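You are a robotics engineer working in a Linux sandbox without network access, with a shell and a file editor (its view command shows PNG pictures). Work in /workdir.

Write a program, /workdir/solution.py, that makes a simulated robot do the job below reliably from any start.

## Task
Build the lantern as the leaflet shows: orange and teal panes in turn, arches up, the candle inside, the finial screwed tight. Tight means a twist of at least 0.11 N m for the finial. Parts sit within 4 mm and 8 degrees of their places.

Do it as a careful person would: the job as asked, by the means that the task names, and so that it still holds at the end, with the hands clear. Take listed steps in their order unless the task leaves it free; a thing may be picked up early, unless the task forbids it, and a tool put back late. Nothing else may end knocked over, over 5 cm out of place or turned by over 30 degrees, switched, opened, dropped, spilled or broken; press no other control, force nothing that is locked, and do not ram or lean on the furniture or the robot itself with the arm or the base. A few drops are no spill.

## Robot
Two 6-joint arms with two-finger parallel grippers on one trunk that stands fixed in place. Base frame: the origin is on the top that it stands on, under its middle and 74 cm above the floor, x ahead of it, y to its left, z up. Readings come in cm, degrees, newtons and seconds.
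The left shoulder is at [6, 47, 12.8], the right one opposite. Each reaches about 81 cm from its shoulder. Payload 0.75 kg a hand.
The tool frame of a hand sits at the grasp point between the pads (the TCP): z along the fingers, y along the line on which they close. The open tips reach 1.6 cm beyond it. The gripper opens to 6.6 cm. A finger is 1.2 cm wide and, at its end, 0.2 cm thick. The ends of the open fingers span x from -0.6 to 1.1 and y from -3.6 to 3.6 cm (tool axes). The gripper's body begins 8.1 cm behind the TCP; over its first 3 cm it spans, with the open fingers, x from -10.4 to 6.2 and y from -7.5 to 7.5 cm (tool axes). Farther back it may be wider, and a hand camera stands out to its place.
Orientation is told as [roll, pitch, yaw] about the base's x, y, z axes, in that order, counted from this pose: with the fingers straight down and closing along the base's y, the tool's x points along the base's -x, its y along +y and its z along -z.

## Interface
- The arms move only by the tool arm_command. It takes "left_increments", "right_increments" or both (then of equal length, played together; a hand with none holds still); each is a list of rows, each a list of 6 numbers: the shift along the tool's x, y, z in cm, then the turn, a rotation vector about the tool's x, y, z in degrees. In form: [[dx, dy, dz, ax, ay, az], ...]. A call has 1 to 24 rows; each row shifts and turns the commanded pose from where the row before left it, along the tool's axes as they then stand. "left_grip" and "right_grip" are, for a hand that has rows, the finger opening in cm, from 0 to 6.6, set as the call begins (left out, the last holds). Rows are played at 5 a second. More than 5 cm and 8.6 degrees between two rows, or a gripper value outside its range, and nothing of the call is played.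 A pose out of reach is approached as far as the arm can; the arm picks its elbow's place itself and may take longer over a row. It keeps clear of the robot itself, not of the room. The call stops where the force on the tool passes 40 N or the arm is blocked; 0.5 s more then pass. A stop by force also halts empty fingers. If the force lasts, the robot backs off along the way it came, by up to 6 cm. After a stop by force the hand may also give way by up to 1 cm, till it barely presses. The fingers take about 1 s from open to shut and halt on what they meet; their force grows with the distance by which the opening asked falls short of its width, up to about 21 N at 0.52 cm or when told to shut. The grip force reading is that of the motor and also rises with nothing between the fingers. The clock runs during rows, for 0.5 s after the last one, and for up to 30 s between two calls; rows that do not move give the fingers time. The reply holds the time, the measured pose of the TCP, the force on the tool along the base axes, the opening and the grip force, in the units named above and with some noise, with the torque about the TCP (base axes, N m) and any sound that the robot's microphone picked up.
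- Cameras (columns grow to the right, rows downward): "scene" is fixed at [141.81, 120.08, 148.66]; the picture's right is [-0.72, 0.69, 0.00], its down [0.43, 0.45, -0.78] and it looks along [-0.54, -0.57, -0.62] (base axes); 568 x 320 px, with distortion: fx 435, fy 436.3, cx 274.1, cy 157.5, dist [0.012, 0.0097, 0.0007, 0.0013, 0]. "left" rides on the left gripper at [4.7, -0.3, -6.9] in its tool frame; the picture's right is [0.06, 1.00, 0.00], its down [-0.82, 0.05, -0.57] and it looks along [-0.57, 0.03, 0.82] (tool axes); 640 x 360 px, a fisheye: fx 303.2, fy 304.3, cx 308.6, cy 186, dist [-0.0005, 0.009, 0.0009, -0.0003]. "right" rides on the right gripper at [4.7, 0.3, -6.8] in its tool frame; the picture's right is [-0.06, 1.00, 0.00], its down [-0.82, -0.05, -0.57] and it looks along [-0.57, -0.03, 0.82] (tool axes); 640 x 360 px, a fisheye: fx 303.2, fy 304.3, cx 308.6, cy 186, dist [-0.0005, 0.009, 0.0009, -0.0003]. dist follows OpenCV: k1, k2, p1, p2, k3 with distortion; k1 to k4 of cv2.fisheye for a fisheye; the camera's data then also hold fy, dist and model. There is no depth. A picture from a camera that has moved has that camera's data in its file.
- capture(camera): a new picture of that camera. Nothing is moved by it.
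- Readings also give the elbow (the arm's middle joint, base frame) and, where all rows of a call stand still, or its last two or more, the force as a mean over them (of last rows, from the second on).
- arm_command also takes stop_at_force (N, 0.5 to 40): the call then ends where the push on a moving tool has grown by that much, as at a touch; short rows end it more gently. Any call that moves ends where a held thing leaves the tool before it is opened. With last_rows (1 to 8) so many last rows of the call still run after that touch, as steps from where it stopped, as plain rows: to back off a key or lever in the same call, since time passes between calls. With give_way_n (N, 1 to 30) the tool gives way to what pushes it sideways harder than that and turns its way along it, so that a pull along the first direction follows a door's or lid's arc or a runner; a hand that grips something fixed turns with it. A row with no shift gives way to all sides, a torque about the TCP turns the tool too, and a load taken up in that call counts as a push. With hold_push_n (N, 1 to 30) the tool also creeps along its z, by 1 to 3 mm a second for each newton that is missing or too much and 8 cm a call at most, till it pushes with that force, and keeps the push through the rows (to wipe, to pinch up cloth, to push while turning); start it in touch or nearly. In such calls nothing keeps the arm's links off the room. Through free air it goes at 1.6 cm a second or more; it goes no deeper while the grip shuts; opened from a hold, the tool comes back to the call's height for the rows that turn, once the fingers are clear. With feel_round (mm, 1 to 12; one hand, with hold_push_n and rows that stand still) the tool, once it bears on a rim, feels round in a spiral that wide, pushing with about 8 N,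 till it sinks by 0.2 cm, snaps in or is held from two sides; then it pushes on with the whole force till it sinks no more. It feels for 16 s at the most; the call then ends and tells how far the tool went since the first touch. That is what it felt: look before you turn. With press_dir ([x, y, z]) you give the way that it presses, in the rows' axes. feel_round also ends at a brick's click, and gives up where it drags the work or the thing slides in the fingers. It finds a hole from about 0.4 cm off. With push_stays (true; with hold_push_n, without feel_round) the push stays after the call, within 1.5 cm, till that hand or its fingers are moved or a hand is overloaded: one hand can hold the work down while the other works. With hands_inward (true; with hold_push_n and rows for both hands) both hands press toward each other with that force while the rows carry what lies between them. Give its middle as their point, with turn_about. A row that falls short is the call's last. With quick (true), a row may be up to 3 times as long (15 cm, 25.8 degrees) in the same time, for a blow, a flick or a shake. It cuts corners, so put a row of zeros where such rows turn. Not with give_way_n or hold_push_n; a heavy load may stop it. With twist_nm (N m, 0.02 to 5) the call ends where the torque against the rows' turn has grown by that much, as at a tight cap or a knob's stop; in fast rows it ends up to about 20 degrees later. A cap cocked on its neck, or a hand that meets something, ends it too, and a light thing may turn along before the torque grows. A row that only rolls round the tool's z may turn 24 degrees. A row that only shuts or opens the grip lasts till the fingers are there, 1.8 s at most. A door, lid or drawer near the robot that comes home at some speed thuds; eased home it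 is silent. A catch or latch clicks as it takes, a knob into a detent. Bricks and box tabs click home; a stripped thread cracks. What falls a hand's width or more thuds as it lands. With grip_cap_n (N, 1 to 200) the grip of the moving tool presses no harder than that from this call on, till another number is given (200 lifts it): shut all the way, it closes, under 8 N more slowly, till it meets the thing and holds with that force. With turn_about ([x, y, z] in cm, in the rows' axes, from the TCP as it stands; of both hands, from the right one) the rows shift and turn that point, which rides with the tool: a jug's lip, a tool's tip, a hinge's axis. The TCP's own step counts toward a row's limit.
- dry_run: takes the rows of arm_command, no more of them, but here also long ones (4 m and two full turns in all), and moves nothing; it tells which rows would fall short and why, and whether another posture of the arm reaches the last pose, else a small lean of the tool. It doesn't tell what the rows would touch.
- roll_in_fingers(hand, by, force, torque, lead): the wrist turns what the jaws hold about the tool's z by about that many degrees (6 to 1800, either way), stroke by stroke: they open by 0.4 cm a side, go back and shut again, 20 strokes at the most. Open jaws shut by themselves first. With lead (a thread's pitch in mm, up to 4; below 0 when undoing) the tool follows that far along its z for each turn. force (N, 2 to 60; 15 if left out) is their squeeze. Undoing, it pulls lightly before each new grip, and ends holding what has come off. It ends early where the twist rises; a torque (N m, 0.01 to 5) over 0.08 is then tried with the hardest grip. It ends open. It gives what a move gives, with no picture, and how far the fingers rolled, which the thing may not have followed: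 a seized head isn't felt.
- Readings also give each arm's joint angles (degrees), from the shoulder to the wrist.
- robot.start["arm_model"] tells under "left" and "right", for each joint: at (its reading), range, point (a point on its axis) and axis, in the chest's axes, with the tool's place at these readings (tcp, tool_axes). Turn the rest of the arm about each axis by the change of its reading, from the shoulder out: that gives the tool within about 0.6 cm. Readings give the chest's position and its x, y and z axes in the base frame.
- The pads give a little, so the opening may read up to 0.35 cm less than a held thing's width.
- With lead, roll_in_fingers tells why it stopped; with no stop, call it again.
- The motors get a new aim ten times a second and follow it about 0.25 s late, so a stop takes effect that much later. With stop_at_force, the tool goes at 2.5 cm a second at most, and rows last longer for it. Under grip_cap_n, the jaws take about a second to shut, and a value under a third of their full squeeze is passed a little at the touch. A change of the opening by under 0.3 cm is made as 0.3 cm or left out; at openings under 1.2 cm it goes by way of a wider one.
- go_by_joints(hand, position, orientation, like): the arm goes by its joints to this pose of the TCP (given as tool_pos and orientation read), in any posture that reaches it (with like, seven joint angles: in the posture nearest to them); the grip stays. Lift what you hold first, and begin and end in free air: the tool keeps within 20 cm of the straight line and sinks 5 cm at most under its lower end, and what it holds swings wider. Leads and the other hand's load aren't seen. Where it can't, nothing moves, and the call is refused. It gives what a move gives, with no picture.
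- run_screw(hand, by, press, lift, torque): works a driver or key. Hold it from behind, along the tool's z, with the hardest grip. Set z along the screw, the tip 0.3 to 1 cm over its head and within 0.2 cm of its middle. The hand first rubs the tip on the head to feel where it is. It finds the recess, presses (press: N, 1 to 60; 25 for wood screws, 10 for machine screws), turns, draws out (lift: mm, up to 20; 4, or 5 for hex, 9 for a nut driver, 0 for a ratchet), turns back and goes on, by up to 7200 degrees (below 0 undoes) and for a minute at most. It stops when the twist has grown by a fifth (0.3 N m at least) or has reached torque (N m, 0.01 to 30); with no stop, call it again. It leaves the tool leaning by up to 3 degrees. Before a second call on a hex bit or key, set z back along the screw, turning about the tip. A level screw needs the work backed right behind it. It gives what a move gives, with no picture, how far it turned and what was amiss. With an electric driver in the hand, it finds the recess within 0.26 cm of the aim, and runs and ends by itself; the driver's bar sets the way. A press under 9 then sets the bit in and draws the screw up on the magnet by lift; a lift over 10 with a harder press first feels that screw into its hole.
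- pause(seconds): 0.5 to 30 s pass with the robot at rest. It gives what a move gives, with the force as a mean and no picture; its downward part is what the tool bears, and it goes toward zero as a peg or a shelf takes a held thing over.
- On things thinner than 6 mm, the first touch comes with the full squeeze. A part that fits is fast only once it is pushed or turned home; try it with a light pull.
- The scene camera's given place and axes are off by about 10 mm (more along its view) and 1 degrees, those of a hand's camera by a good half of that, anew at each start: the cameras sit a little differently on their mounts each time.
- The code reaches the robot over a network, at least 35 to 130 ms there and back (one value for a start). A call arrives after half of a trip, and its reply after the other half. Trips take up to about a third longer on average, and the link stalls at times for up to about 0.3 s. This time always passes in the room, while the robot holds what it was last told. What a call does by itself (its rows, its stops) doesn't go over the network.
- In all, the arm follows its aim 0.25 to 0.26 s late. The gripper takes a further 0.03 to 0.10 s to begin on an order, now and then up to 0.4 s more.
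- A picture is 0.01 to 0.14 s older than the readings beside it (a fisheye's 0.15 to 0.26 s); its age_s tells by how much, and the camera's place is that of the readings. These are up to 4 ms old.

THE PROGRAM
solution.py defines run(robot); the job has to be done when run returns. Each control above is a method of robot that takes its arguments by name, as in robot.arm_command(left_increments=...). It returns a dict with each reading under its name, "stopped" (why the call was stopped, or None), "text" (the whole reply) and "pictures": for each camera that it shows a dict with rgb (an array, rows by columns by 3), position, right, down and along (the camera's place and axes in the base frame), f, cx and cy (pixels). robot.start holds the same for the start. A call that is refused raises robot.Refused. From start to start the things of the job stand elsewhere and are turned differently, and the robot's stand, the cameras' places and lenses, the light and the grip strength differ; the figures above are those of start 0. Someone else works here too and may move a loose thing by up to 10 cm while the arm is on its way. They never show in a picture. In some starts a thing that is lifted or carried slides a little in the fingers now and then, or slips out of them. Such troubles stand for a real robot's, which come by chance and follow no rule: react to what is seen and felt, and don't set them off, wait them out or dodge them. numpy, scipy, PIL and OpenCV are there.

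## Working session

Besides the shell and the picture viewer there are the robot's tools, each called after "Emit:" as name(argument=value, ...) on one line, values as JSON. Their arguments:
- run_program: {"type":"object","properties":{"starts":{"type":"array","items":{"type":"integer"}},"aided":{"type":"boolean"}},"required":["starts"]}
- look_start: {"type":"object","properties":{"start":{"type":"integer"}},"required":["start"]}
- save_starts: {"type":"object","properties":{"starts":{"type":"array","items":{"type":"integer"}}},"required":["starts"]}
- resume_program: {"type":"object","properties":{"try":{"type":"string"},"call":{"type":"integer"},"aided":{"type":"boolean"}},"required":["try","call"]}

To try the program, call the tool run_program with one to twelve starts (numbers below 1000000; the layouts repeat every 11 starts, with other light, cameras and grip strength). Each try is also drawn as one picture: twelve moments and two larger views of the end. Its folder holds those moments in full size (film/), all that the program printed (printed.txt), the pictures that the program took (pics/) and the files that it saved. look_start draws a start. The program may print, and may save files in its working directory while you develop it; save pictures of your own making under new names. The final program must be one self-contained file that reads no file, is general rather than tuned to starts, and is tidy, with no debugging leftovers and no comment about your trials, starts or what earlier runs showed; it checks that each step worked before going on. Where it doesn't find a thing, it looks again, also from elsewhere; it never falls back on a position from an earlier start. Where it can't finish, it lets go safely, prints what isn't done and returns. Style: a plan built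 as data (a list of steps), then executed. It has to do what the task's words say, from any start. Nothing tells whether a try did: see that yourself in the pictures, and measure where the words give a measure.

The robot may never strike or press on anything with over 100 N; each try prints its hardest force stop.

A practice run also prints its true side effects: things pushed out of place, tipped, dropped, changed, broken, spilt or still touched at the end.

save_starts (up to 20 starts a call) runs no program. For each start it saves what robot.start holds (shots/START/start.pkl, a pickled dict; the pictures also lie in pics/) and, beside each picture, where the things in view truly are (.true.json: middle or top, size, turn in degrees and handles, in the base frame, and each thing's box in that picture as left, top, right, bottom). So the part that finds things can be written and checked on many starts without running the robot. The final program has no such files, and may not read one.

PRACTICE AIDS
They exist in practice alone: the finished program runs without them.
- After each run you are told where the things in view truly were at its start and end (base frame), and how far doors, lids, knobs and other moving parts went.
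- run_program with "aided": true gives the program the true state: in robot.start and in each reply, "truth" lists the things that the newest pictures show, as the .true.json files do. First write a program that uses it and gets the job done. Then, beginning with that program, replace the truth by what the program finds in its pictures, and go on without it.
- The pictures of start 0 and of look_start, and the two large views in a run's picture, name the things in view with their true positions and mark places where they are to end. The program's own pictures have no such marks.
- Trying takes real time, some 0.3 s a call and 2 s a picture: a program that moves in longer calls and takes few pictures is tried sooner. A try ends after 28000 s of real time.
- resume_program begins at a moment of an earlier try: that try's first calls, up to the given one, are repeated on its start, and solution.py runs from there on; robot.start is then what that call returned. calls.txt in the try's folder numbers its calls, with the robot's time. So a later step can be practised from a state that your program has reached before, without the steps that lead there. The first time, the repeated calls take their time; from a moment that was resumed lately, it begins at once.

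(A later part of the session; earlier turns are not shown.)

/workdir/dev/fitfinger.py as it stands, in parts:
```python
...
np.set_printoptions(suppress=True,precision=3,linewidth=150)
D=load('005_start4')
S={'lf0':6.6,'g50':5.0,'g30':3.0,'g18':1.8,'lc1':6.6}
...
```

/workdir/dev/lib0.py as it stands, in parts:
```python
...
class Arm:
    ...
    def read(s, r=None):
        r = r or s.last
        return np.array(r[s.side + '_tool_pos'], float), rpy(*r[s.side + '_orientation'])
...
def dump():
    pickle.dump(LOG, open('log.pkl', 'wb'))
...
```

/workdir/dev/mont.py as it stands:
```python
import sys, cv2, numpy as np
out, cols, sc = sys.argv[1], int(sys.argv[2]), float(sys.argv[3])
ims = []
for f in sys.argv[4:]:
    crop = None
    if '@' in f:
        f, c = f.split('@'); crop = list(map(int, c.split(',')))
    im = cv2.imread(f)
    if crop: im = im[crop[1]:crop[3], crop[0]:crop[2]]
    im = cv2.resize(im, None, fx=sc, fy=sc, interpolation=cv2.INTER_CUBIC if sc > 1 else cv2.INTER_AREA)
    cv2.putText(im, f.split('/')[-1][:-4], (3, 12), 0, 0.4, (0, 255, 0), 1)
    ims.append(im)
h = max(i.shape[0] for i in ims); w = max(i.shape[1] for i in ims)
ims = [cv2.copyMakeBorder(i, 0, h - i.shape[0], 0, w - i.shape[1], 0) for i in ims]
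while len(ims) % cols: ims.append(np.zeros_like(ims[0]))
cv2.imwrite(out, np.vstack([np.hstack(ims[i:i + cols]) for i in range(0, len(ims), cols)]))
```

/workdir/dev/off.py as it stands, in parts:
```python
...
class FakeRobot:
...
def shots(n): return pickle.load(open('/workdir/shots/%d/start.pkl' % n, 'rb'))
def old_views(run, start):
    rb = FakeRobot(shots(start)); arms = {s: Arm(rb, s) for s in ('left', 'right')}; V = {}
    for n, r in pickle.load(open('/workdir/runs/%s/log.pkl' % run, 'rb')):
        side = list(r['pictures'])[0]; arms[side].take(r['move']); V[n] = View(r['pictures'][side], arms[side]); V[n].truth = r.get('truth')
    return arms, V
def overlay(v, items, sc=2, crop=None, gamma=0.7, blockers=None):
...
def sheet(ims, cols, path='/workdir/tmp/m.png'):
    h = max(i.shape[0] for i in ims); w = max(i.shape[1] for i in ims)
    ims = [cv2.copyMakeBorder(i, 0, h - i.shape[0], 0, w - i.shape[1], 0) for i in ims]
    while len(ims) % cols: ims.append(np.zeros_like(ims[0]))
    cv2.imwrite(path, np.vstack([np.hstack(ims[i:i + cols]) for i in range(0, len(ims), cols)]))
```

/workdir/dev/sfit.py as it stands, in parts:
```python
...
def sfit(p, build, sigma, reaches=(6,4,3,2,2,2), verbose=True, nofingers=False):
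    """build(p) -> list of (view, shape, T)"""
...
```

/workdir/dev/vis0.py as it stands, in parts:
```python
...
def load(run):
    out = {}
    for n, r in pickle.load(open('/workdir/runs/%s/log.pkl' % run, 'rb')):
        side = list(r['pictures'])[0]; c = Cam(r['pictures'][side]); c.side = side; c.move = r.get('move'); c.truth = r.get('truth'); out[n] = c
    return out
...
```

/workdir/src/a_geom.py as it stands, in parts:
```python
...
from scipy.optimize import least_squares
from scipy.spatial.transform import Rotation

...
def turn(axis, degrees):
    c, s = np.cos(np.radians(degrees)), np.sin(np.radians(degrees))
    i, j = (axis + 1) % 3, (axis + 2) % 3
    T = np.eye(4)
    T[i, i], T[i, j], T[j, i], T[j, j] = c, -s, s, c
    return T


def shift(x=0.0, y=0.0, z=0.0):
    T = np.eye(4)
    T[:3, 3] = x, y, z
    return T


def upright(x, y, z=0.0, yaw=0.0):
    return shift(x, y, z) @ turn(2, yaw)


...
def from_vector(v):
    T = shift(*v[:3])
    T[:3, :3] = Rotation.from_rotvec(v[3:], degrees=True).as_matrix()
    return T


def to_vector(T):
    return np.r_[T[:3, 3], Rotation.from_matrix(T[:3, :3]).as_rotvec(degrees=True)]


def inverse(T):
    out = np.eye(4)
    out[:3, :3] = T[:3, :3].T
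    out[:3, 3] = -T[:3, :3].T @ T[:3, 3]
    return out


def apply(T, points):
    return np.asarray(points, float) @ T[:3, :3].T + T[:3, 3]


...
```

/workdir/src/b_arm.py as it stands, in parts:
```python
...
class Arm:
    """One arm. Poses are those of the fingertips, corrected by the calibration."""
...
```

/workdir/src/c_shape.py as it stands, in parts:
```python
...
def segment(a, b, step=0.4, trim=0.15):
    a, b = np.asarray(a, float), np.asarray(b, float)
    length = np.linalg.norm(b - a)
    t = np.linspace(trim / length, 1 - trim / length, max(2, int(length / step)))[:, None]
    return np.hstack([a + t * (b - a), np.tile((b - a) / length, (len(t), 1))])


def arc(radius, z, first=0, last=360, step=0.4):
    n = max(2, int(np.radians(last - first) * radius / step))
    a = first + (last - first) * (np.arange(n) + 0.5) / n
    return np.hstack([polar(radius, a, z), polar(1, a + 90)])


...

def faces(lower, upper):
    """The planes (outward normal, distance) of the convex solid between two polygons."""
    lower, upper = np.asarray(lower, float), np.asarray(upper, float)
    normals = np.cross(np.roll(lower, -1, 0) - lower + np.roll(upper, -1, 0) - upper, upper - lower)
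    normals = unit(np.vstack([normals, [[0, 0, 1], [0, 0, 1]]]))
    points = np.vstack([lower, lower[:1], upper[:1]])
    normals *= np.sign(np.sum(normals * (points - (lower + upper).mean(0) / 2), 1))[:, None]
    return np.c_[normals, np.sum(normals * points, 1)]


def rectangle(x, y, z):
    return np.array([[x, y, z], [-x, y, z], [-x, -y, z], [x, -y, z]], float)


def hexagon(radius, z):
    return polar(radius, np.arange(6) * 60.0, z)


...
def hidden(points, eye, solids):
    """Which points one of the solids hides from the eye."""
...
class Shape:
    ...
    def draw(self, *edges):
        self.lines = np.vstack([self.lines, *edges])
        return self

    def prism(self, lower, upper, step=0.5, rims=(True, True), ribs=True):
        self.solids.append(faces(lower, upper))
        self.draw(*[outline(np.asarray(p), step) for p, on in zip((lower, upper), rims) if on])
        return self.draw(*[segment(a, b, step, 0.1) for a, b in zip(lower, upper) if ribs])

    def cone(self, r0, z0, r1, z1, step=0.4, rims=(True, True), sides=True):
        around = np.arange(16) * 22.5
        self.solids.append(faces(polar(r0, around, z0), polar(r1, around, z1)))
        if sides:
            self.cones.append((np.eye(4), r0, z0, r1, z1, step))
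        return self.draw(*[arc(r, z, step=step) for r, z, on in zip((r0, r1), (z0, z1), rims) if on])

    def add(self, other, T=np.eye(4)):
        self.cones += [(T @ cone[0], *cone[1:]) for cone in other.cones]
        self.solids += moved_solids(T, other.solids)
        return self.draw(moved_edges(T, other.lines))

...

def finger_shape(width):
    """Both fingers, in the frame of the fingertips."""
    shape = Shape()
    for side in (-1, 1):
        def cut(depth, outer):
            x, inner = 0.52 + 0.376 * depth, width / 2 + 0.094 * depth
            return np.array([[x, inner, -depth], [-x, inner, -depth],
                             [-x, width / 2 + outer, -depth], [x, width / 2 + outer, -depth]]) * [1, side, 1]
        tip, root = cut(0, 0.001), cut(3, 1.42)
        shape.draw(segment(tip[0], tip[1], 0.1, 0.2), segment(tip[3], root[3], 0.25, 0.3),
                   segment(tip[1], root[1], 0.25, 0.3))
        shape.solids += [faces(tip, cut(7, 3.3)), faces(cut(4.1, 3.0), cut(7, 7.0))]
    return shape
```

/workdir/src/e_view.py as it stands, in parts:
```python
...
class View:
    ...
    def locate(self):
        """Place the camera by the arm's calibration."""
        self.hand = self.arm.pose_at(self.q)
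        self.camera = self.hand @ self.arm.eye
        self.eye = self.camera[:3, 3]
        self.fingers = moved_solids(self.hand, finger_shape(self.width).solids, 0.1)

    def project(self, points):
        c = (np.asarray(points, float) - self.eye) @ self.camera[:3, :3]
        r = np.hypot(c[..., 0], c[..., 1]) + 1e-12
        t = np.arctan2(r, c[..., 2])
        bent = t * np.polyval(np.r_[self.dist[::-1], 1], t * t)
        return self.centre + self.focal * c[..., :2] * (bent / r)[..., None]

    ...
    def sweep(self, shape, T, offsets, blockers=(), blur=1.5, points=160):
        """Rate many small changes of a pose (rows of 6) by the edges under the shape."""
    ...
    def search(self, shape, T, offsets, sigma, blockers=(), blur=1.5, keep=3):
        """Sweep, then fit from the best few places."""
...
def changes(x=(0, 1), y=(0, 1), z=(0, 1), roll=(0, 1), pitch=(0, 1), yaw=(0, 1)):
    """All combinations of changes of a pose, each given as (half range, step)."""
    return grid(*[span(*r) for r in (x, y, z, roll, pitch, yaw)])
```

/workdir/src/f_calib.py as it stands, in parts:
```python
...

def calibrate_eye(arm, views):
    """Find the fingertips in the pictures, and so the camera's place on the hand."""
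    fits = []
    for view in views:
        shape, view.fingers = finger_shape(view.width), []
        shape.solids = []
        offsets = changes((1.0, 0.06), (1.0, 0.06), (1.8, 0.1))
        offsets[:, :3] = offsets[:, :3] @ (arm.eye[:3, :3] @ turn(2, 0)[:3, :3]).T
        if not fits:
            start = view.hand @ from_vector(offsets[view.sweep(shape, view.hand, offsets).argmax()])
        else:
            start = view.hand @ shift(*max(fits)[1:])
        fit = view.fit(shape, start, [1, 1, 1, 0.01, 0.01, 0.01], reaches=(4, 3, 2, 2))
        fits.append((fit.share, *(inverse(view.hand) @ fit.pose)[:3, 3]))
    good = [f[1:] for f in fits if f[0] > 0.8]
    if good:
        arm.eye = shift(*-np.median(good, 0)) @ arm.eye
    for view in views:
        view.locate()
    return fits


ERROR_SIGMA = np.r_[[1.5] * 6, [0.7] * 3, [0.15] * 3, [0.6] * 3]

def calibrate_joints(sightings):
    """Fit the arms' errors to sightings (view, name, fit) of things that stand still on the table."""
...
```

View /workdir/tmp/m.png

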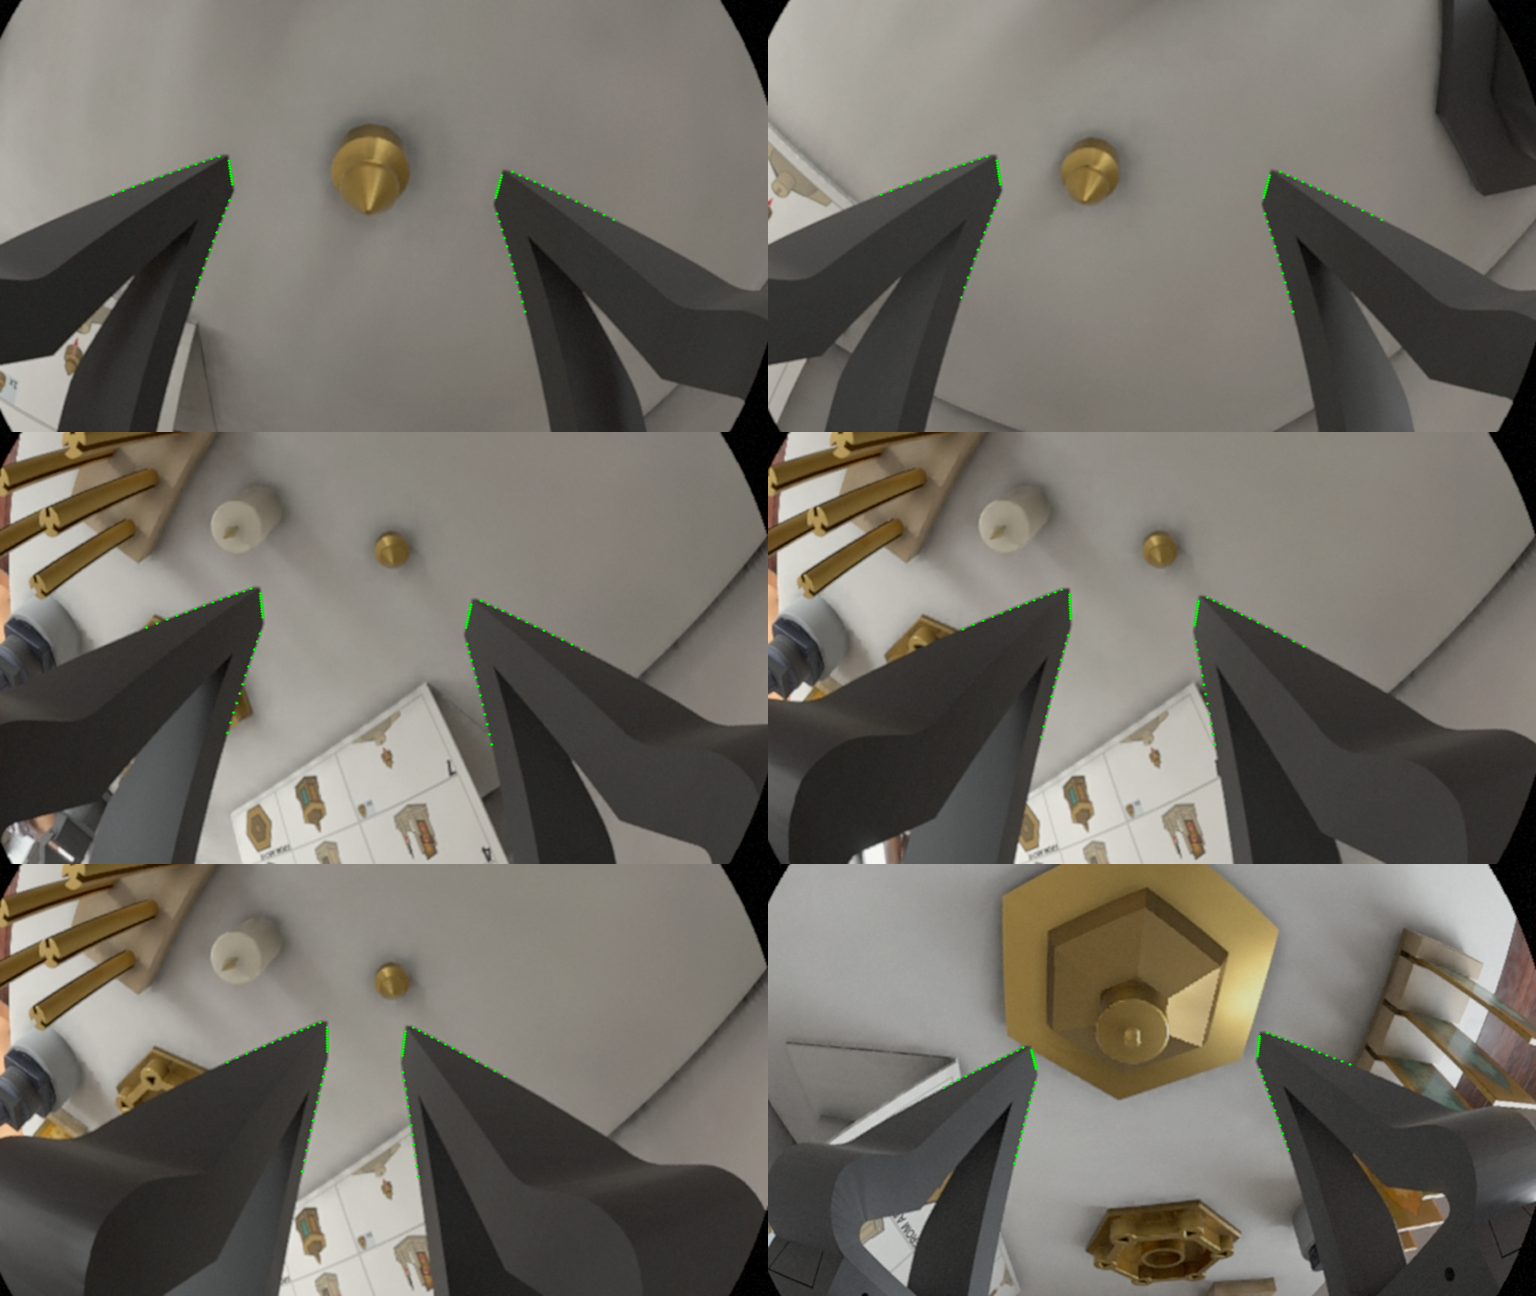

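```bash
cd /workdir && python3 - <<'E'
s=open('src/c_shape.py').read()
i=s.index('def finger_shape')
s=s[:i]+'''def finger_shape(width):
    """Both fingers, in the frame of the fingertips."""
    def cut(side, depth, thickness):
        inner, outer = 0.52 + 0.371 * depth, 0.52 + 0.167 * depth
        return np.array([[inner, 0.101 * depth, -depth], [-inner, 0.101 * depth, -depth],
                         [-outer, thickness, -depth], [outer, thickness, -depth]]) * [1, side, 1] + [0, side * width / 2, 0]

    shape = Shape()
    for side in (-1, 1):
        tip, root = cut(side, 0, 0.004), cut(side, 3, 1.525)
        shape.draw(segment(tip[0], tip[1], 0.1, 0.2), segment(tip[3], root[3], 0.25, 0.3),
                   segment(tip[1], root[1], 0.25, 0.3))
        shape.solids += [faces(tip, cut(side, 8, 4.06)), faces(cut(side, 4.9, 4.6), cut(side, 8, 8.0))]
    return shape


'''
open('src/c_shape.py','w').write(s)
s=open('src/f_calib.py').read()
i=s.index('def calibrate_eye'); j=s.index('ERROR_SIGMA =')
s=s[:i]+'''def calibrate_eye(arm, views):
    """Find the fingertips in the pictures, and so the camera's place on the hand."""
    offsets = changes((1.0, 0.07), (1.0, 0.07), (1.8, 0.12))
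    offsets[:, :3] = offsets[:, :3] @ arm.eye[:3, :3].T
    found = []
    for view in views:
        shape, view.fingers = finger_shape(view.width), []
        shape.solids = []
        start = np.median(found, 0) if found else offsets[view.sweep(shape, view.hand, offsets).argmax()]
        fit = view.fit(shape, view.hand @ from_vector(start), [1, 1, 1, 0.8, 0.8, 0.8], reaches=(4, 3, 2, 2))
        if fit.share > 0.85:
            found.append(to_vector(inverse(view.hand) @ fit.pose))
    if found:
        arm.eye = inverse(from_vector(np.median(found, 0))) @ arm.eye
    for view in views:
        view.locate()
    return found


'''+s[j:]
open('src/f_calib.py','w').write(s)
E
cat > tmp/t.py <<'E'
exec(open('dev/off.py').read())
import time
arms,V=old_views('005_start4',4)
for s,ns in (('left',['lf0','lc1','lc0','lb01','g30','g18']),('right',['rr01','rr00','rb01','rb05'])):
    t=time.time();print(np.array(calibrate_eye(arms[s],[V[n] for n in ns])),arms[s].eye[:3,3],time.time()-t)
for v in V.values(): v.locate()
S=[];t=time.time()
for n in V:
    if n[1]=='b':
        f=V[n].search(BASE,upright(19.5,3.9,0,-113),changes((2,.2),(2,.2),(1.2,.4),yaw=(4,2)),[2,2,2,4,4,4],blur=2.5)
        print(n,round(f.share,2),f.count,end='; ');S.append((V[n],'base',f))
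print(time.time()-t)
P,r=calibrate_joints(S);print(time.time()-t,to_vector(P['base']),[a.errors for a in arms.values()],np.std(r.fun[30:].reshape(-1,6),0))
pickle.dump({s:(a.errors,a.eye) for s,a in arms.items()},open('tmp/cal4.pkl','wb'))
ims=[]
for n in ['lb01','rb05','g30','g0']:
    v=V[n];Y,X=np.mgrid[0:360:3,0:640:3];d=np.stack([X,Y],-1).reshape(-1,2);nn=(d-v.centre)/v.focal;th=np.linalg.norm(nn,axis=1)
    Pt=apply(v.camera,30*np.c_[nn*(np.sin(th)/th)[:,None],np.cos(th)]);h=hidden(Pt,v.eye,v.fingers)
    fs=finger_shape(v.width);fs.solids=[]
    im=overlay(v,[(fs,v.hand)],1,blockers=[]);im[d[h,1],d[h,0]]=(0,0,255);ims.append(im)
sheet(ims,2)
# all starts
for n in range(11):
    rb=FakeRobot(shots(n))
    for s in ('left','right'):
        a=Arm(rb,s); print(n,s,np.array(calibrate_eye(a,[View(rb.start['pictures'][s],a)])))
E
python3 tmp/t.py
```

```text
[[ 0.412 -0.253 -0.835  0.288 -0.102  0.107]
 [ 0.409 -0.248 -0.832  0.42  -0.148  0.201]
 [ 0.409 -0.247 -0.831  0.463 -0.143  0.226]
 [ 0.406 -0.244 -0.815  0.21  -0.147  0.13 ]
 [ 0.415 -0.255 -0.83   0.474  0.032  0.305]
 [ 0.421 -0.252 -0.817  0.437  0.251  0.379]] [ 3.995 -0.178 -7.583] 0.6787436008453369
[[-0.628  0.168  0.489  0.107 -0.447 -0.467]
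 [-0.631  0.167  0.492  0.019 -0.582 -0.515]
 [-0.631  0.169  0.504 -0.174 -0.545 -0.58 ]
 [-0.63   0.17   0.495 -0.119 -0.542 -0.523]] [ 5.014  0.179 -9.058] 0.3395380973815918
rb00 0.97 306; rb01 0.97 408; rb02 0.9 249; rb03 0.93 302; rb04 0.95 288; rb05 0.95 392; rb07 0.91 295; rb08 0.91 282; rb09 0.93 372; rb11 0.92 294; rb12 0.89 279; rb13 0.94 376; rb14 0.88 229; rb15 0.71 214; lb00 0.96 256; lb01 0.92 389; lb02 0.98 268; lb03 0.89 384; lb04 0.96 269; lb05 0.94 401; lb06 0.9 258; lb07 0.93 379; 21.189093112945557
22.744148015975952 [  19.932    4.059    0.      -0.      -0.    -112.898] [array([-1.451, -0.382,  0.535,  2.085,  0.242, -1.042,  0.093, -0.14 , -0.084,  0.12 ,  0.024, -0.013,  0.116, -0.562,  0.157]), array([-0.446, -0.018,  0.012,  1.611, -1.744, -2.466,  0.011,  0.204, -0.036,  0.122,  0.005, -0.049, -0.24 , -0.252, -0.316])] [0.384 0.514 0.41  0.734 0.534 0.391]
0 left [[ 0.168 -0.401 -0.152  0.432 -0.46  -0.238]]
0 right [[ 0.387  0.36  -0.712 -0.485 -0.596 -0.206]]
1 left [[ 0.243  0.148 -0.036  0.201 -0.452 -0.101]]
1 right [[-0.225  0.165  0.001 -0.031  0.261 -0.182]]
2 left [[-0.105  0.169 -0.24   0.155 -0.722  0.203]]
2 right [[ 0.513 -0.4    0.306 -0.371 -0.204  0.121]]
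3 left [[ 0.005  0.288  0.879  0.299 -0.442 -0.013]]
3 right [[ 0.261  0.325 -1.226 -0.237 -0.525  0.097]]
4 left [[ 0.404 -0.258 -0.837  0.209 -0.262  0.005]]
4 right [[-0.62   0.164  0.473  0.142 -0.509 -0.421]]
5 left [[-0.343  0.377  0.523  0.196 -0.692 -0.277]]
5 right [[ 0.744  0.437 -0.605 -0.296 -0.109 -0.003]]
6 left [[ 0.624  0.109  0.081 -0.229 -0.848  0.709]]
6 right [[ 0.264 -0.158 -0.293 -0.342 -0.062 -0.104]]
7 left [[-0.621 -0.697  1.039  0.201 -0.516  0.146]]
7 right [[ 0.632 -0.634 -0.919 -0.426 -0.389 -0.349]]
8 left [[ 0.804  0.241 -0.849  0.051 -0.368  0.611]]
8 right [[ 0.233  0.184 -0.366 -0.224 -0.6   -0.033]]
9 left [[-0.037  0.036  0.284  0.507 -0.165  0.464]]
9 right [[-0.629  0.028  1.169 -0.457 -0.475  0.164]]
10 left []
10 right [[ 0.749  0.385 -1.725 -0.252 -0.969 -0.964]]
```

View /workdir/tmp/m.png

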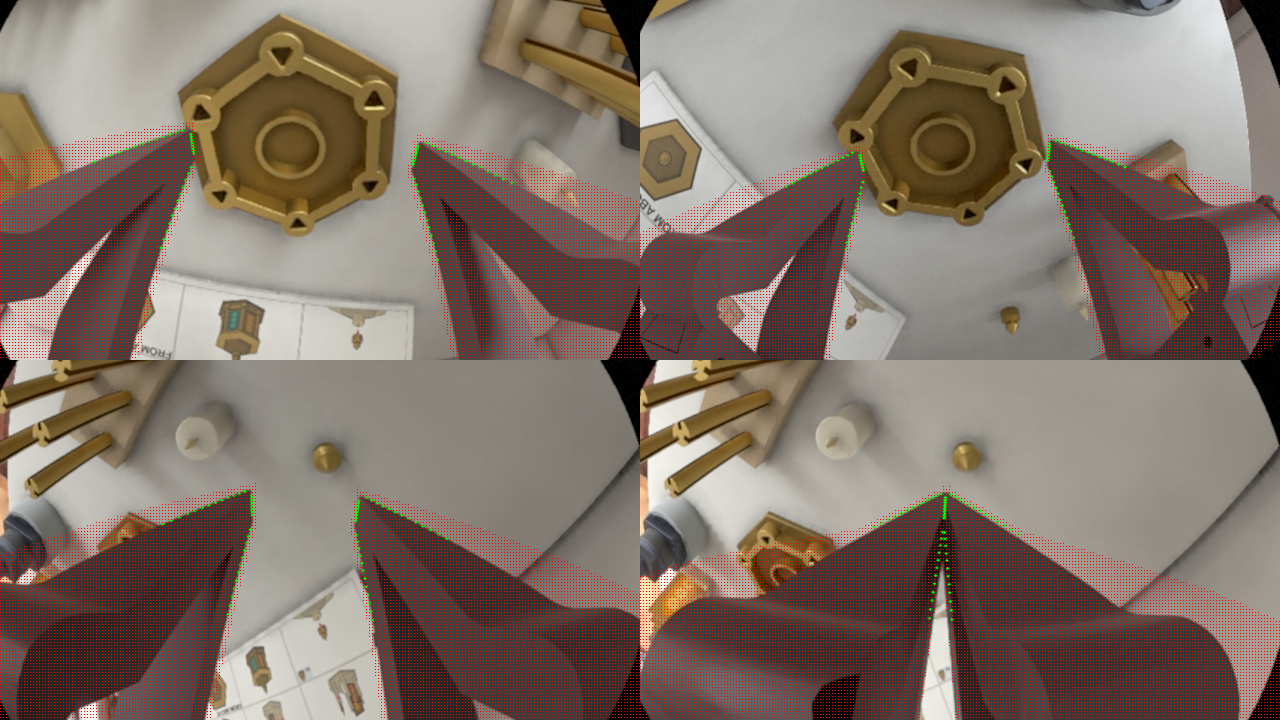

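```bash
cd /workdir && python3 - <<'E'
s=open('src/c_shape.py').read()
i=s.index('def faces'); j=s.index('def rectangle')
s=s[:i]+'''def faces(*polygons):
    """The planes (outward normal, distance) of the convex solid around some polygons."""
    planes = ConvexHull(np.vstack(polygons)).equations * [1, 1, 1, -1]
    return planes[np.unique(planes.round(4) + 0.0, axis=0, return_index=True)[1]]


'''+s[j:]
s=s.replace('0.52 + 0.371 * depth, 0.52 + 0.167 * depth','0.52 + 0.363 * depth, 0.52 + 0.175 * depth')
open('src/c_shape.py','w').write(s)
s=open('src/a_geom.py').read()
s=s.replace('from scipy.spatial.transform','from scipy.spatial import ConvexHull\nfrom scipy.spatial.transform')
open('src/a_geom.py','w').write(s)
E
cat >> dev/off.py <<'E'
def cal_views():
    arms, V = old_views('005_start4', 4)
    for s, (e, eye) in pickle.load(open('/workdir/tmp/cal4.pkl', 'rb')).items(): arms[s].errors, arms[s].eye = e, eye
    for v in V.values(): v.locate()
    return arms, V
def zoom(v, point, w, h, sc, items=(), gamma=0.7):
    c = v.project(np.array(point, float)); x0 = int(np.clip(c[0] - w / 2, 0, 640 - w)); y0 = int(np.clip(c[1] - h / 2, 0, 360 - h))
    return overlay(v, items, sc, (x0, y0, x0 + w, y0 + h), gamma)
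E
sed -i 's/^# all starts/sys.exit()/' tmp/t.py; python3 tmp/t.py | tail -1; cp tmp/m.png tmp/m2.png
cat > tmp/t.py <<'E'
exec(open('dev/off.py').read())
arms,V=cal_views()
sheet([zoom(V['lp%02d'%i],(8.1,25.4,9),280,240,1.75) for i in (0,1,2,4,6,7)],3)
E
python3 tmp/t.py; python3 dev/mont.py tmp/m2.png 1 0.6 tmp/m2.png
```

```text
19.26063632965088 [  19.921    4.068    0.      -0.      -0.    -112.891] [array([-1.45 , -0.399,  0.538,  2.103,  0.235, -1.048,  0.108, -0.115, -0.079,  0.124,  0.025, -0.016,  0.122, -0.177,  0.158]), array([-0.431, -0.001, -0.005,  1.607, -1.732, -2.452,  0.008,  0.194, -0.011,  0.122,  0.004, -0.048, -0.226,  0.136, -0.314])] [0.385 0.521 0.414 0.707 0.514 0.421]
```

View /workdir/tmp/m.png

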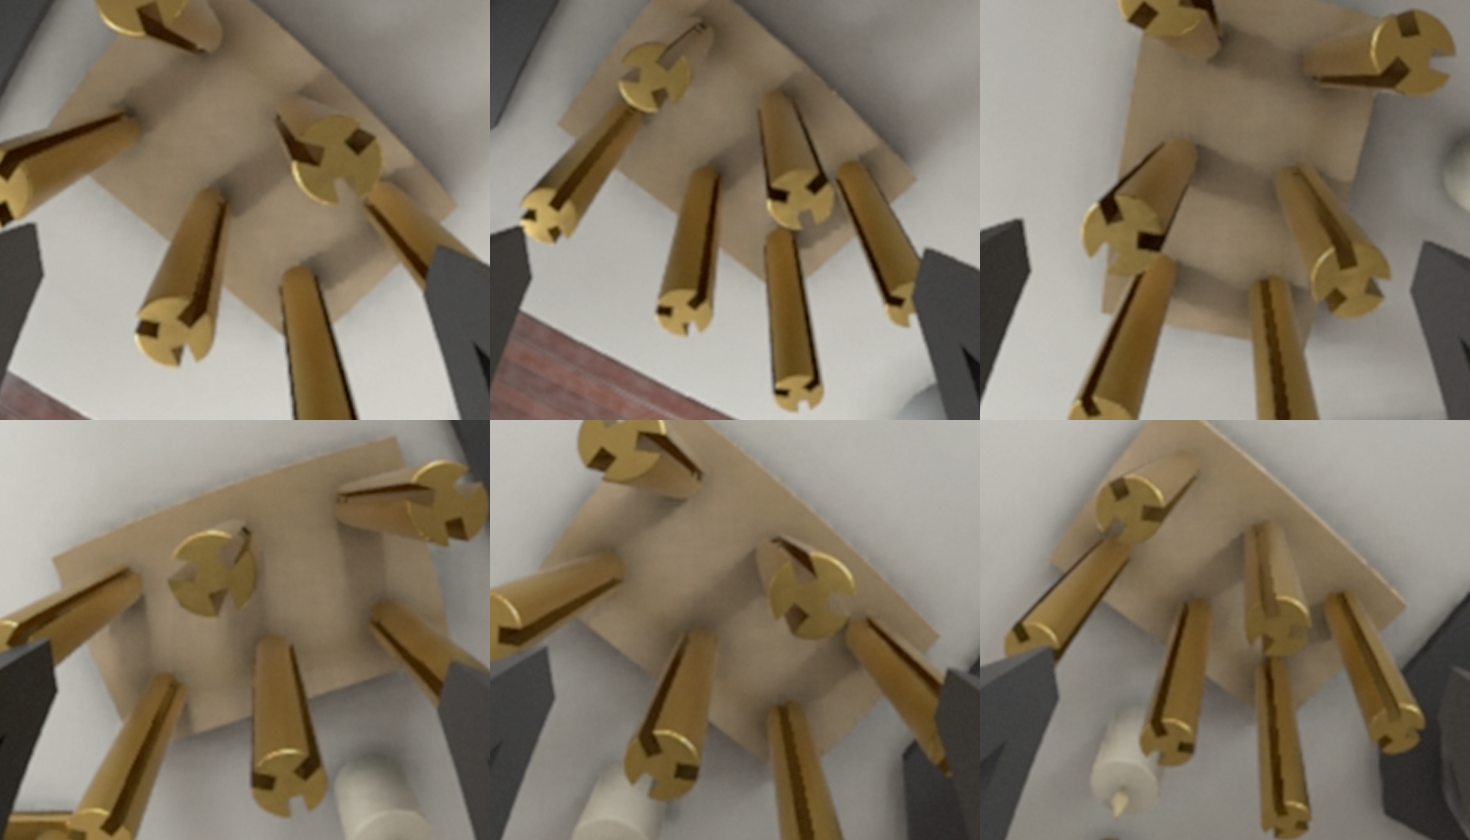

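View /workdir/tmp/m2.png

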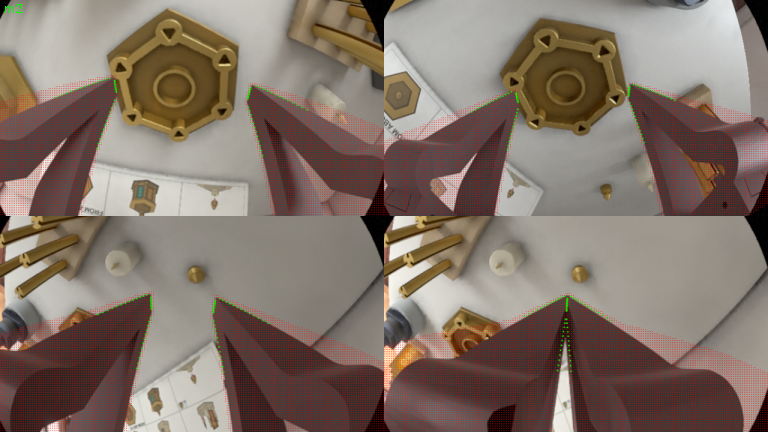

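```bash
cd /workdir && python3 - <<'E'
s=open('src/c_shape.py').read()
i=s.index('    def cut(side'); j=s.index('    shape = Shape()\n    for side')
s=s[:i]+'''    def cut(side, depth, thickness):
        back, front, gap = -0.52 - 0.363 * depth, 0.52 + 0.175 * depth, 0.101 * depth
        corners = np.array([[front, gap, -depth], [back, gap, -depth], [back, thickness, -depth], [front, thickness, -depth]])
        return (corners + [0, width / 2, 0]) * [1, side, 1]

'''+s[j:]
open('src/c_shape.py','w').write(s)
E
cat > tmp/t.py <<'E'
exec(open('dev/off.py').read()); exec(open('dev/sfit.py').read())
arms,V=cal_views()
print([ (t['name'],t) for t in V['lp00'].truth if 'post' in t['name']][:8] if isinstance(V['lp00'].truth,list) else V['lp00'].truth)
def post(r,g,d,top=13.4,bot=2.4):
    sh=Shape(); a=np.degrees(np.arcsin(g/r)); m=np.sqrt(r*r-g*g)
    third=Shape().draw(arc(r,top,a,120-a,.22),segment([d,-g,top],[d,g,top],.15,.1))
    for s in (-1,1): third.draw(segment([d,s*g,top],[m,s*g,top],.15,.1),segment([m,s*g,bot],[m,s*g,top],.7,.4))
    for k in range(3): sh.add(third,turn(2,120*k))
    return sh.cone(r,bot,r,top,.7,rims=(False,False))
P=[(6.3,30.7),(5.6,25.7),(5.0,20.8),(11.3,30.1),(10.6,25.1),(10.0,20.1)]
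def block(dx=5,dy=5,sh=post(.9,.22,.45),bx=4.8,by=7.5,bz=2.4):
    b=Shape().prism(rectangle(bx,by,0),rectangle(bx,by,bz))
    for i in (-.5,.5):
        for j in (-1,0,1): b.add(sh,shift(i*dx,j*dy))
    return b
T0=upright(8.13,25.42,0,-7.3)
names=['lp%02d'%i for i in range(8)]; Ts={}
for flip in (0,180):
  B=block(sh=Shape().add(post(.9,.22,.45),turn(2,flip)))
  for n in names[:3]:
    f=V[n].search(B,T0,changes((2,.2),(2,.2),(.8,.4),yaw=(4,2)),[2,2,2,4,4,4],blur=2.5);print(flip,n,f.share,f.count,to_vector(f.pose)); Ts[flip,n]=f.pose
sheet([zoom(V[n],(8.1,25.4,9),280,240,2.5,[(block(sh=Shape().add(post(.9,.22,.45),turn(2,fl))),Ts[fl,n])]) for fl in (0,180) for n in names[:2]],2)
E
python3 tmp/t.py
```

```text
[('lantern post', {'name': 'lantern post', 'centre': [6.3, 30.7, 7.1], 'size': [1.8, 1.8, 12.7], 'yaw': -7.0, 'tilt': 0, 'foot_top_z': [0.7, 13.4]}), ('lantern post', {'name': 'lantern post', 'centre': [5.6, 25.7, 7.1], 'size': [1.8, 1.8, 12.7], 'yaw': -7.0, 'tilt': 0, 'foot_top_z': [0.7, 13.4]}), ('lantern post', {'name': 'lantern post', 'centre': [5.0, 20.8, 7.1], 'size': [1.8, 1.8, 12.7], 'yaw': -7.0, 'tilt': 0, 'foot_top_z': [0.7, 13.4]}), ('lantern post', {'name': 'lantern post', 'centre': [11.3, 30.1, 7.1], 'size': [1.8, 1.8, 12.7], 'yaw': -7.0, 'tilt': 0, 'foot_top_z': [0.7, 13.4]}), ('lantern post', {'name': 'lantern post', 'centre': [10.6, 25.1, 7.1], 'size': [1.8, 1.8, 12.7], 'yaw': -7.0, 'tilt': 0, 'foot_top_z': [0.7, 13.4]}), ('lantern post', {'name': 'lantern post', 'centre': [10.0, 20.1, 7.1], 'size': [1.8, 1.8, 12.7], 'yaw': -7.0, 'tilt': 0, 'foot_top_z': [0.7, 13.4]})]
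0 lp00 0.7040498442367601 452 [ 8.409 25.454 -0.132 -0.054  0.023 -7.308]
0 lp01 0.7345844504021448 548 [ 8.361 25.467 -0.149 -0.052 -0.069 -7.161]
0 lp02 0.6391608391608392 457 [ 8.343 25.495 -0.108 -0.071  0.171 -7.277]
180 lp00 0.43585780525502316 282 [ 8.412 25.459 -0.151 -0.035  0.007 -7.438]
180 lp01 0.42609853528628494 320 [ 8.362 25.463 -0.16  -0.09  -0.077 -7.233]
180 lp02 0.3537117903930131 243 [ 8.348 25.507 -0.126 -0.062  0.156 -7.129]
```

View /workdir/tmp/m.png

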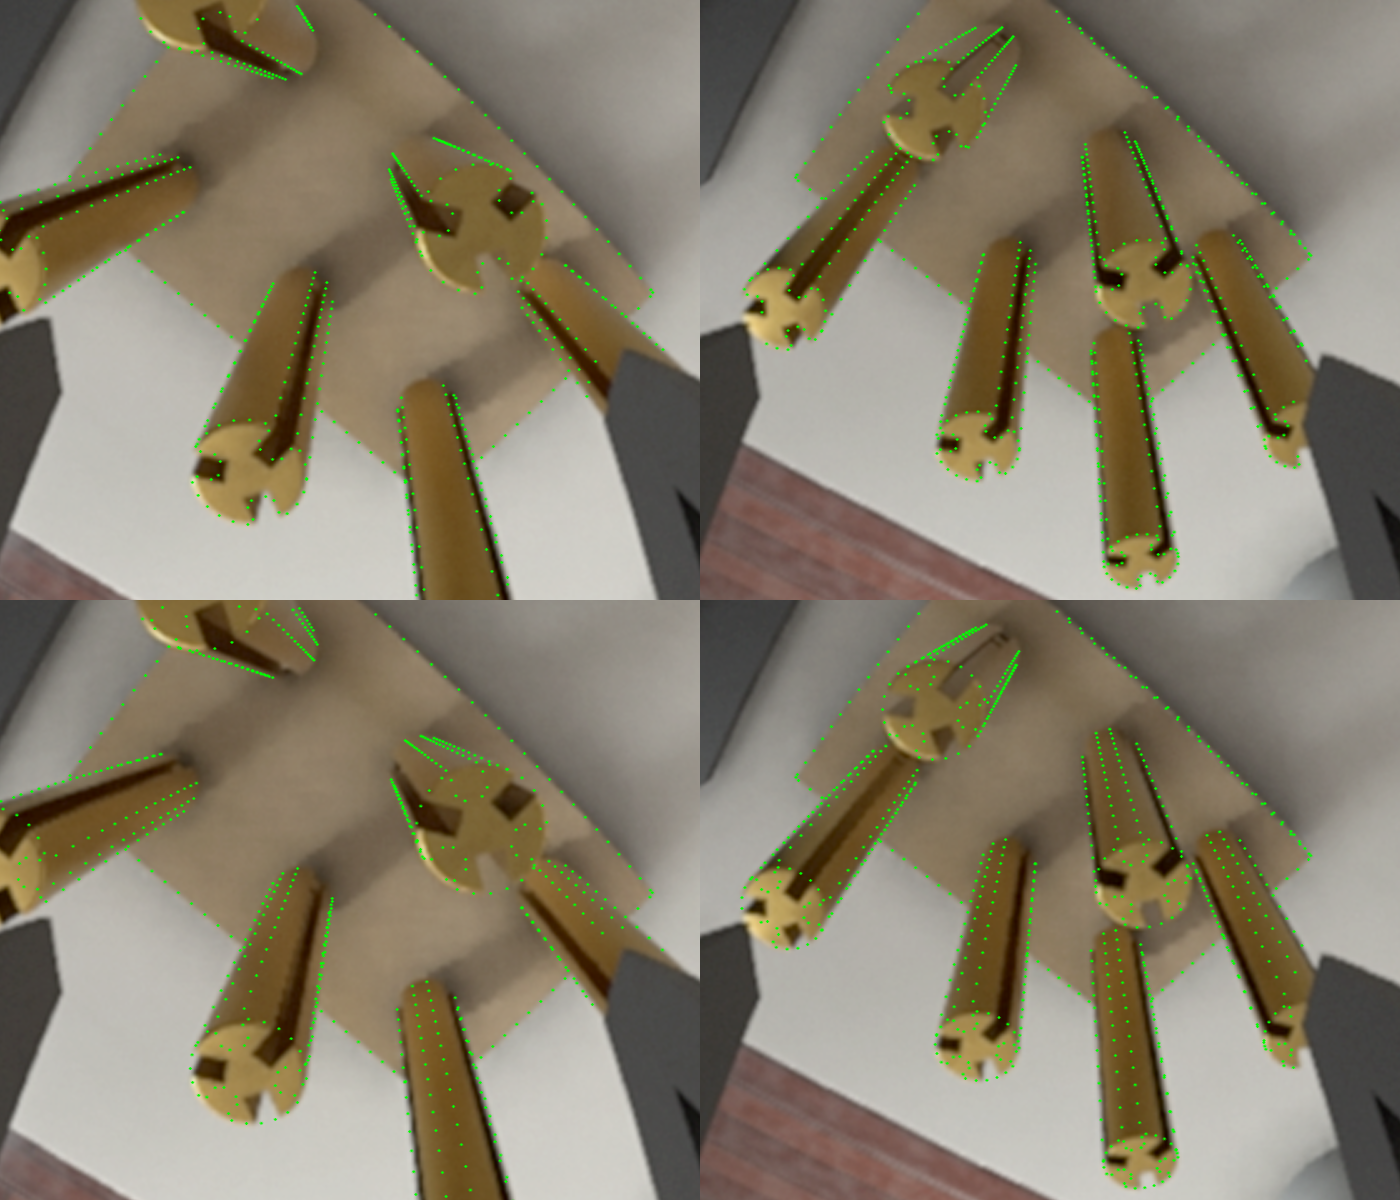

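```bash
cd /workdir && cat >> tmp/t.py <<'E'
B=block()
names=[n for n in names if n not in('lp03','lp05')]
Ts={n:V[n].search(B,T0,changes((1,.2),(1,.2),(.8,.4),yaw=(4,2)),[2,2,2,4,4,4],blur=2.5).pose for n in names}
def build(p):
    B=block(p[3],p[4],post(*p[:3]),p[5],p[6],p[7]); return [(V[n],B,Ts[n]@from_vector(p[8+6*i:14+6*i])) for i,n in enumerate(names)]
p,s=sfit([.9,.22,.45,5,5,4.8,7.5,2.4]+[0]*6*len(names),build,[.1,.1,.1,.1,.1,.1,.1,.1]+[.3,.3,.3,1,1,1]*len(names),reaches=(3,2,2,2))
print(p[:8],s[:8])
ims=[zoom(V['rr%02d'%i],(21.1,-26.4,4),330,250,1.5) for i in (0,1,3)]+[zoom(V[n],(19.7,26.3,4),165,125,3) for n in ('lc0','lc1','lc2')]+[zoom(V[n],(30.4,29.3,2),165,125,3) for n in ('lf0','lf1','lf2')]
sheet(ims,3)
E
python3 tmp/t.py | tail -2
```

```text
share 0.771 n 4448 med 0.335
[0.882 0.19  0.34  5.031 5.024 4.779 7.509 2.391] [0.005 0.002 0.004 0.028 0.028 0.026 0.04  0.062]
```

View /workdir/tmp/m.png

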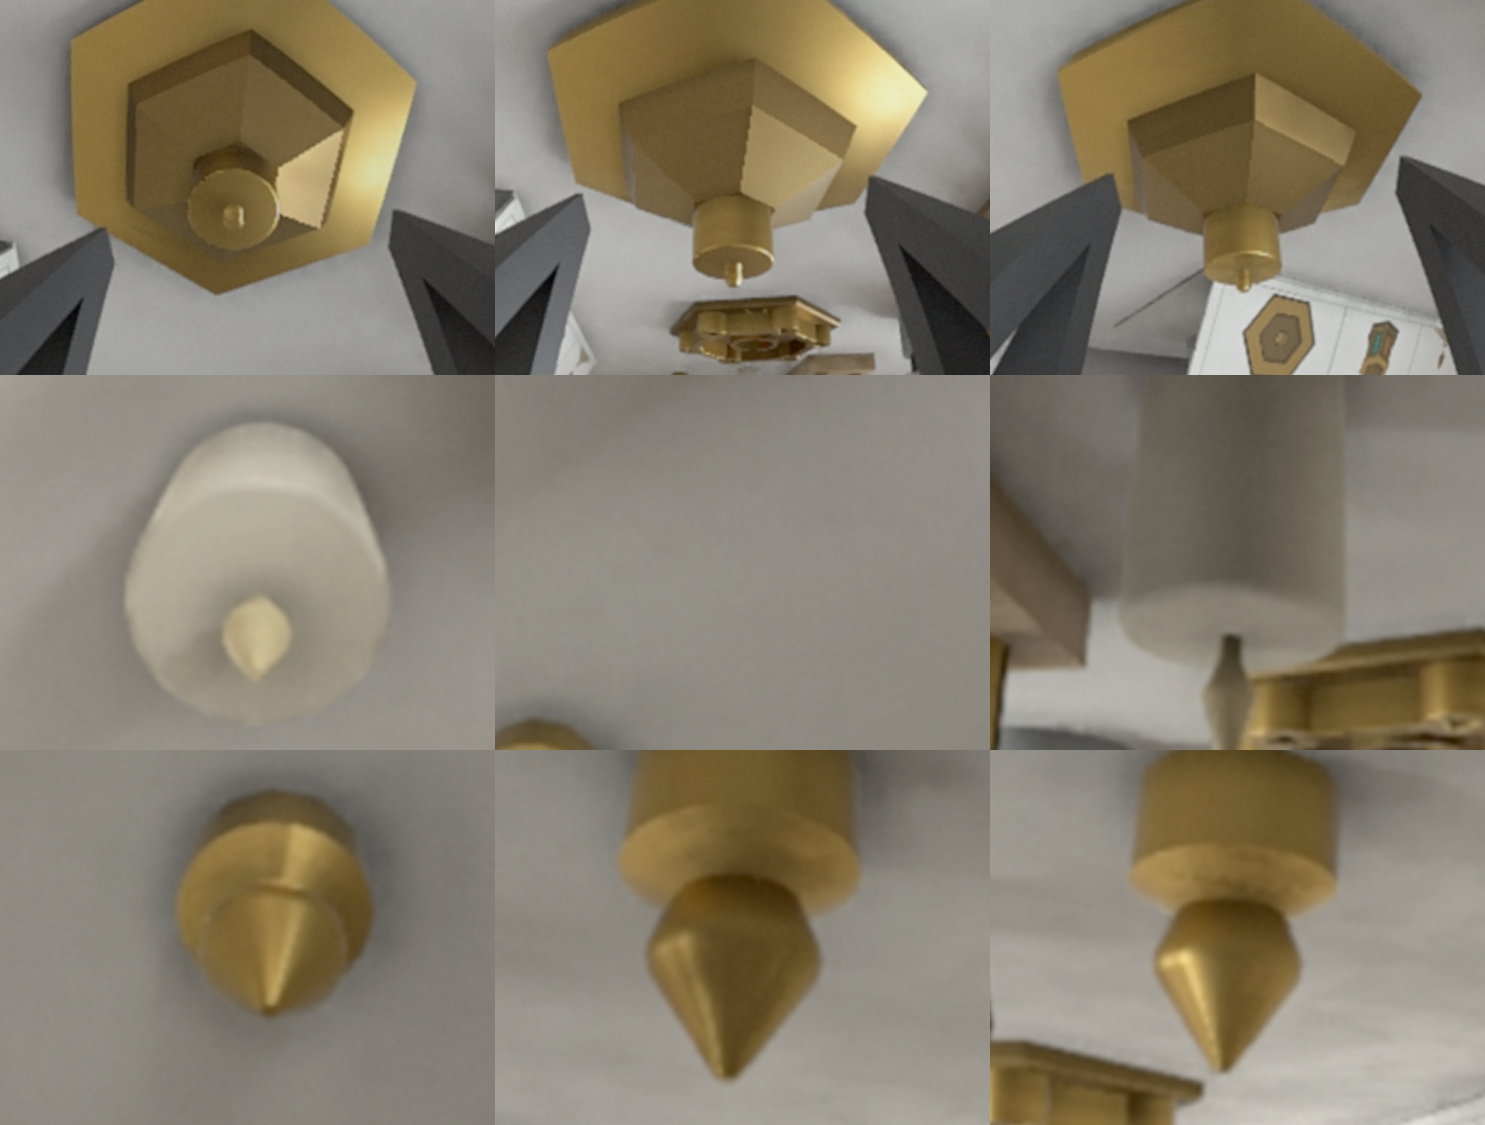

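```bash
cd /workdir && cat > tmp/t.py <<'E'
exec(open('dev/off.py').read()); exec(open('dev/sfit.py').read())
arms,V=cal_views()
for v in (V['rr00'],V['lf2'],V['lc0']): print([t for t in v.truth if any(k in t['name'] for k in ('roof','fini','candle'))])
def roof(R,z0,z1,r,z2,zc0,rc,zc1,rs,zs,rp):
    s=Shape().prism(hexagon(R,z0),hexagon(R,z1)).prism(hexagon(r,z1),hexagon(r,z2),rims=(True,False)).prism(hexagon(r,z2),hexagon(rp,zc0),rims=(True,False))
    return s.cone(rc,zc0-.5,rc,zc1,.3,rims=(False,True)).cone(rs,zc1,rs,zs,.2,rims=(False,True))
p0=[8.5,0.3,0.8,5,2,5,1.35,7.3,.25,8.1,1.4]
names=['rr%02d'%i for i in range(6)]; T0=upright(21.4,-26.4,0,-100)
ims=[zoom(V[n],(21.1,-26.4,4),330,250,2,[(roof(*p0),T0)]) for n in names[:4]]
sheet(ims,2)
E
python3 tmp/t.py
```

```text
[{'name': 'battery candle', 'centre': [19.7, 26.3, 3.9], 'size': [3.8, 3.8, 7.8], 'yaw': -114.0, 'tilt': 0, 'foot_top_z': [0.0, 7.8]}, {'name': 'lantern roof', 'centre': [21.1, -26.4, 4.1], 'size': [17.0, 14.7, 8.1], 'yaw': -100.0, 'tilt': 0, 'foot_top_z': [0.0, 8.1]}, {'name': 'finial', 'centre': [30.4, 29.3, 1.9], 'size': [2.7, 2.7, 3.8], 'yaw': -112.0, 'tilt': 0, 'foot_top_z': [0.0, 3.8]}]
[{'name': 'battery candle', 'centre': [19.7, 26.3, 3.9], 'size': [3.8, 3.8, 7.8], 'yaw': -114.0, 'tilt': 0, 'foot_top_z': [0.0, 7.8]}, {'name': 'lantern roof', 'centre': [21.1, -26.4, 4.1], 'size': [17.0, 14.7, 8.1], 'yaw': -100.0, 'tilt': 0, 'foot_top_z': [0.0, 8.1]}, {'name': 'finial', 'centre': [30.4, 29.3, 1.9], 'size': [2.7, 2.7, 3.8], 'yaw': -112.0, 'tilt': 0, 'foot_top_z': [0.0, 3.8]}]
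[{'name': 'battery candle', 'centre': [19.7, 26.3, 3.9], 'size': [3.8, 3.8, 7.8], 'yaw': -114.0, 'tilt': 0, 'foot_top_z': [0.0, 7.8]}, {'name': 'lantern roof', 'centre': [21.1, -26.4, 4.1], 'size': [17.0, 14.7, 8.1], 'yaw': -100.0, 'tilt': 0, 'foot_top_z': [0.0, 8.1]}, {'name': 'finial', 'centre': [30.4, 29.3, 1.9], 'size': [2.7, 2.7, 3.8], 'yaw': -112.0, 'tilt': 0, 'foot_top_z': [0.0, 3.8]}]
```

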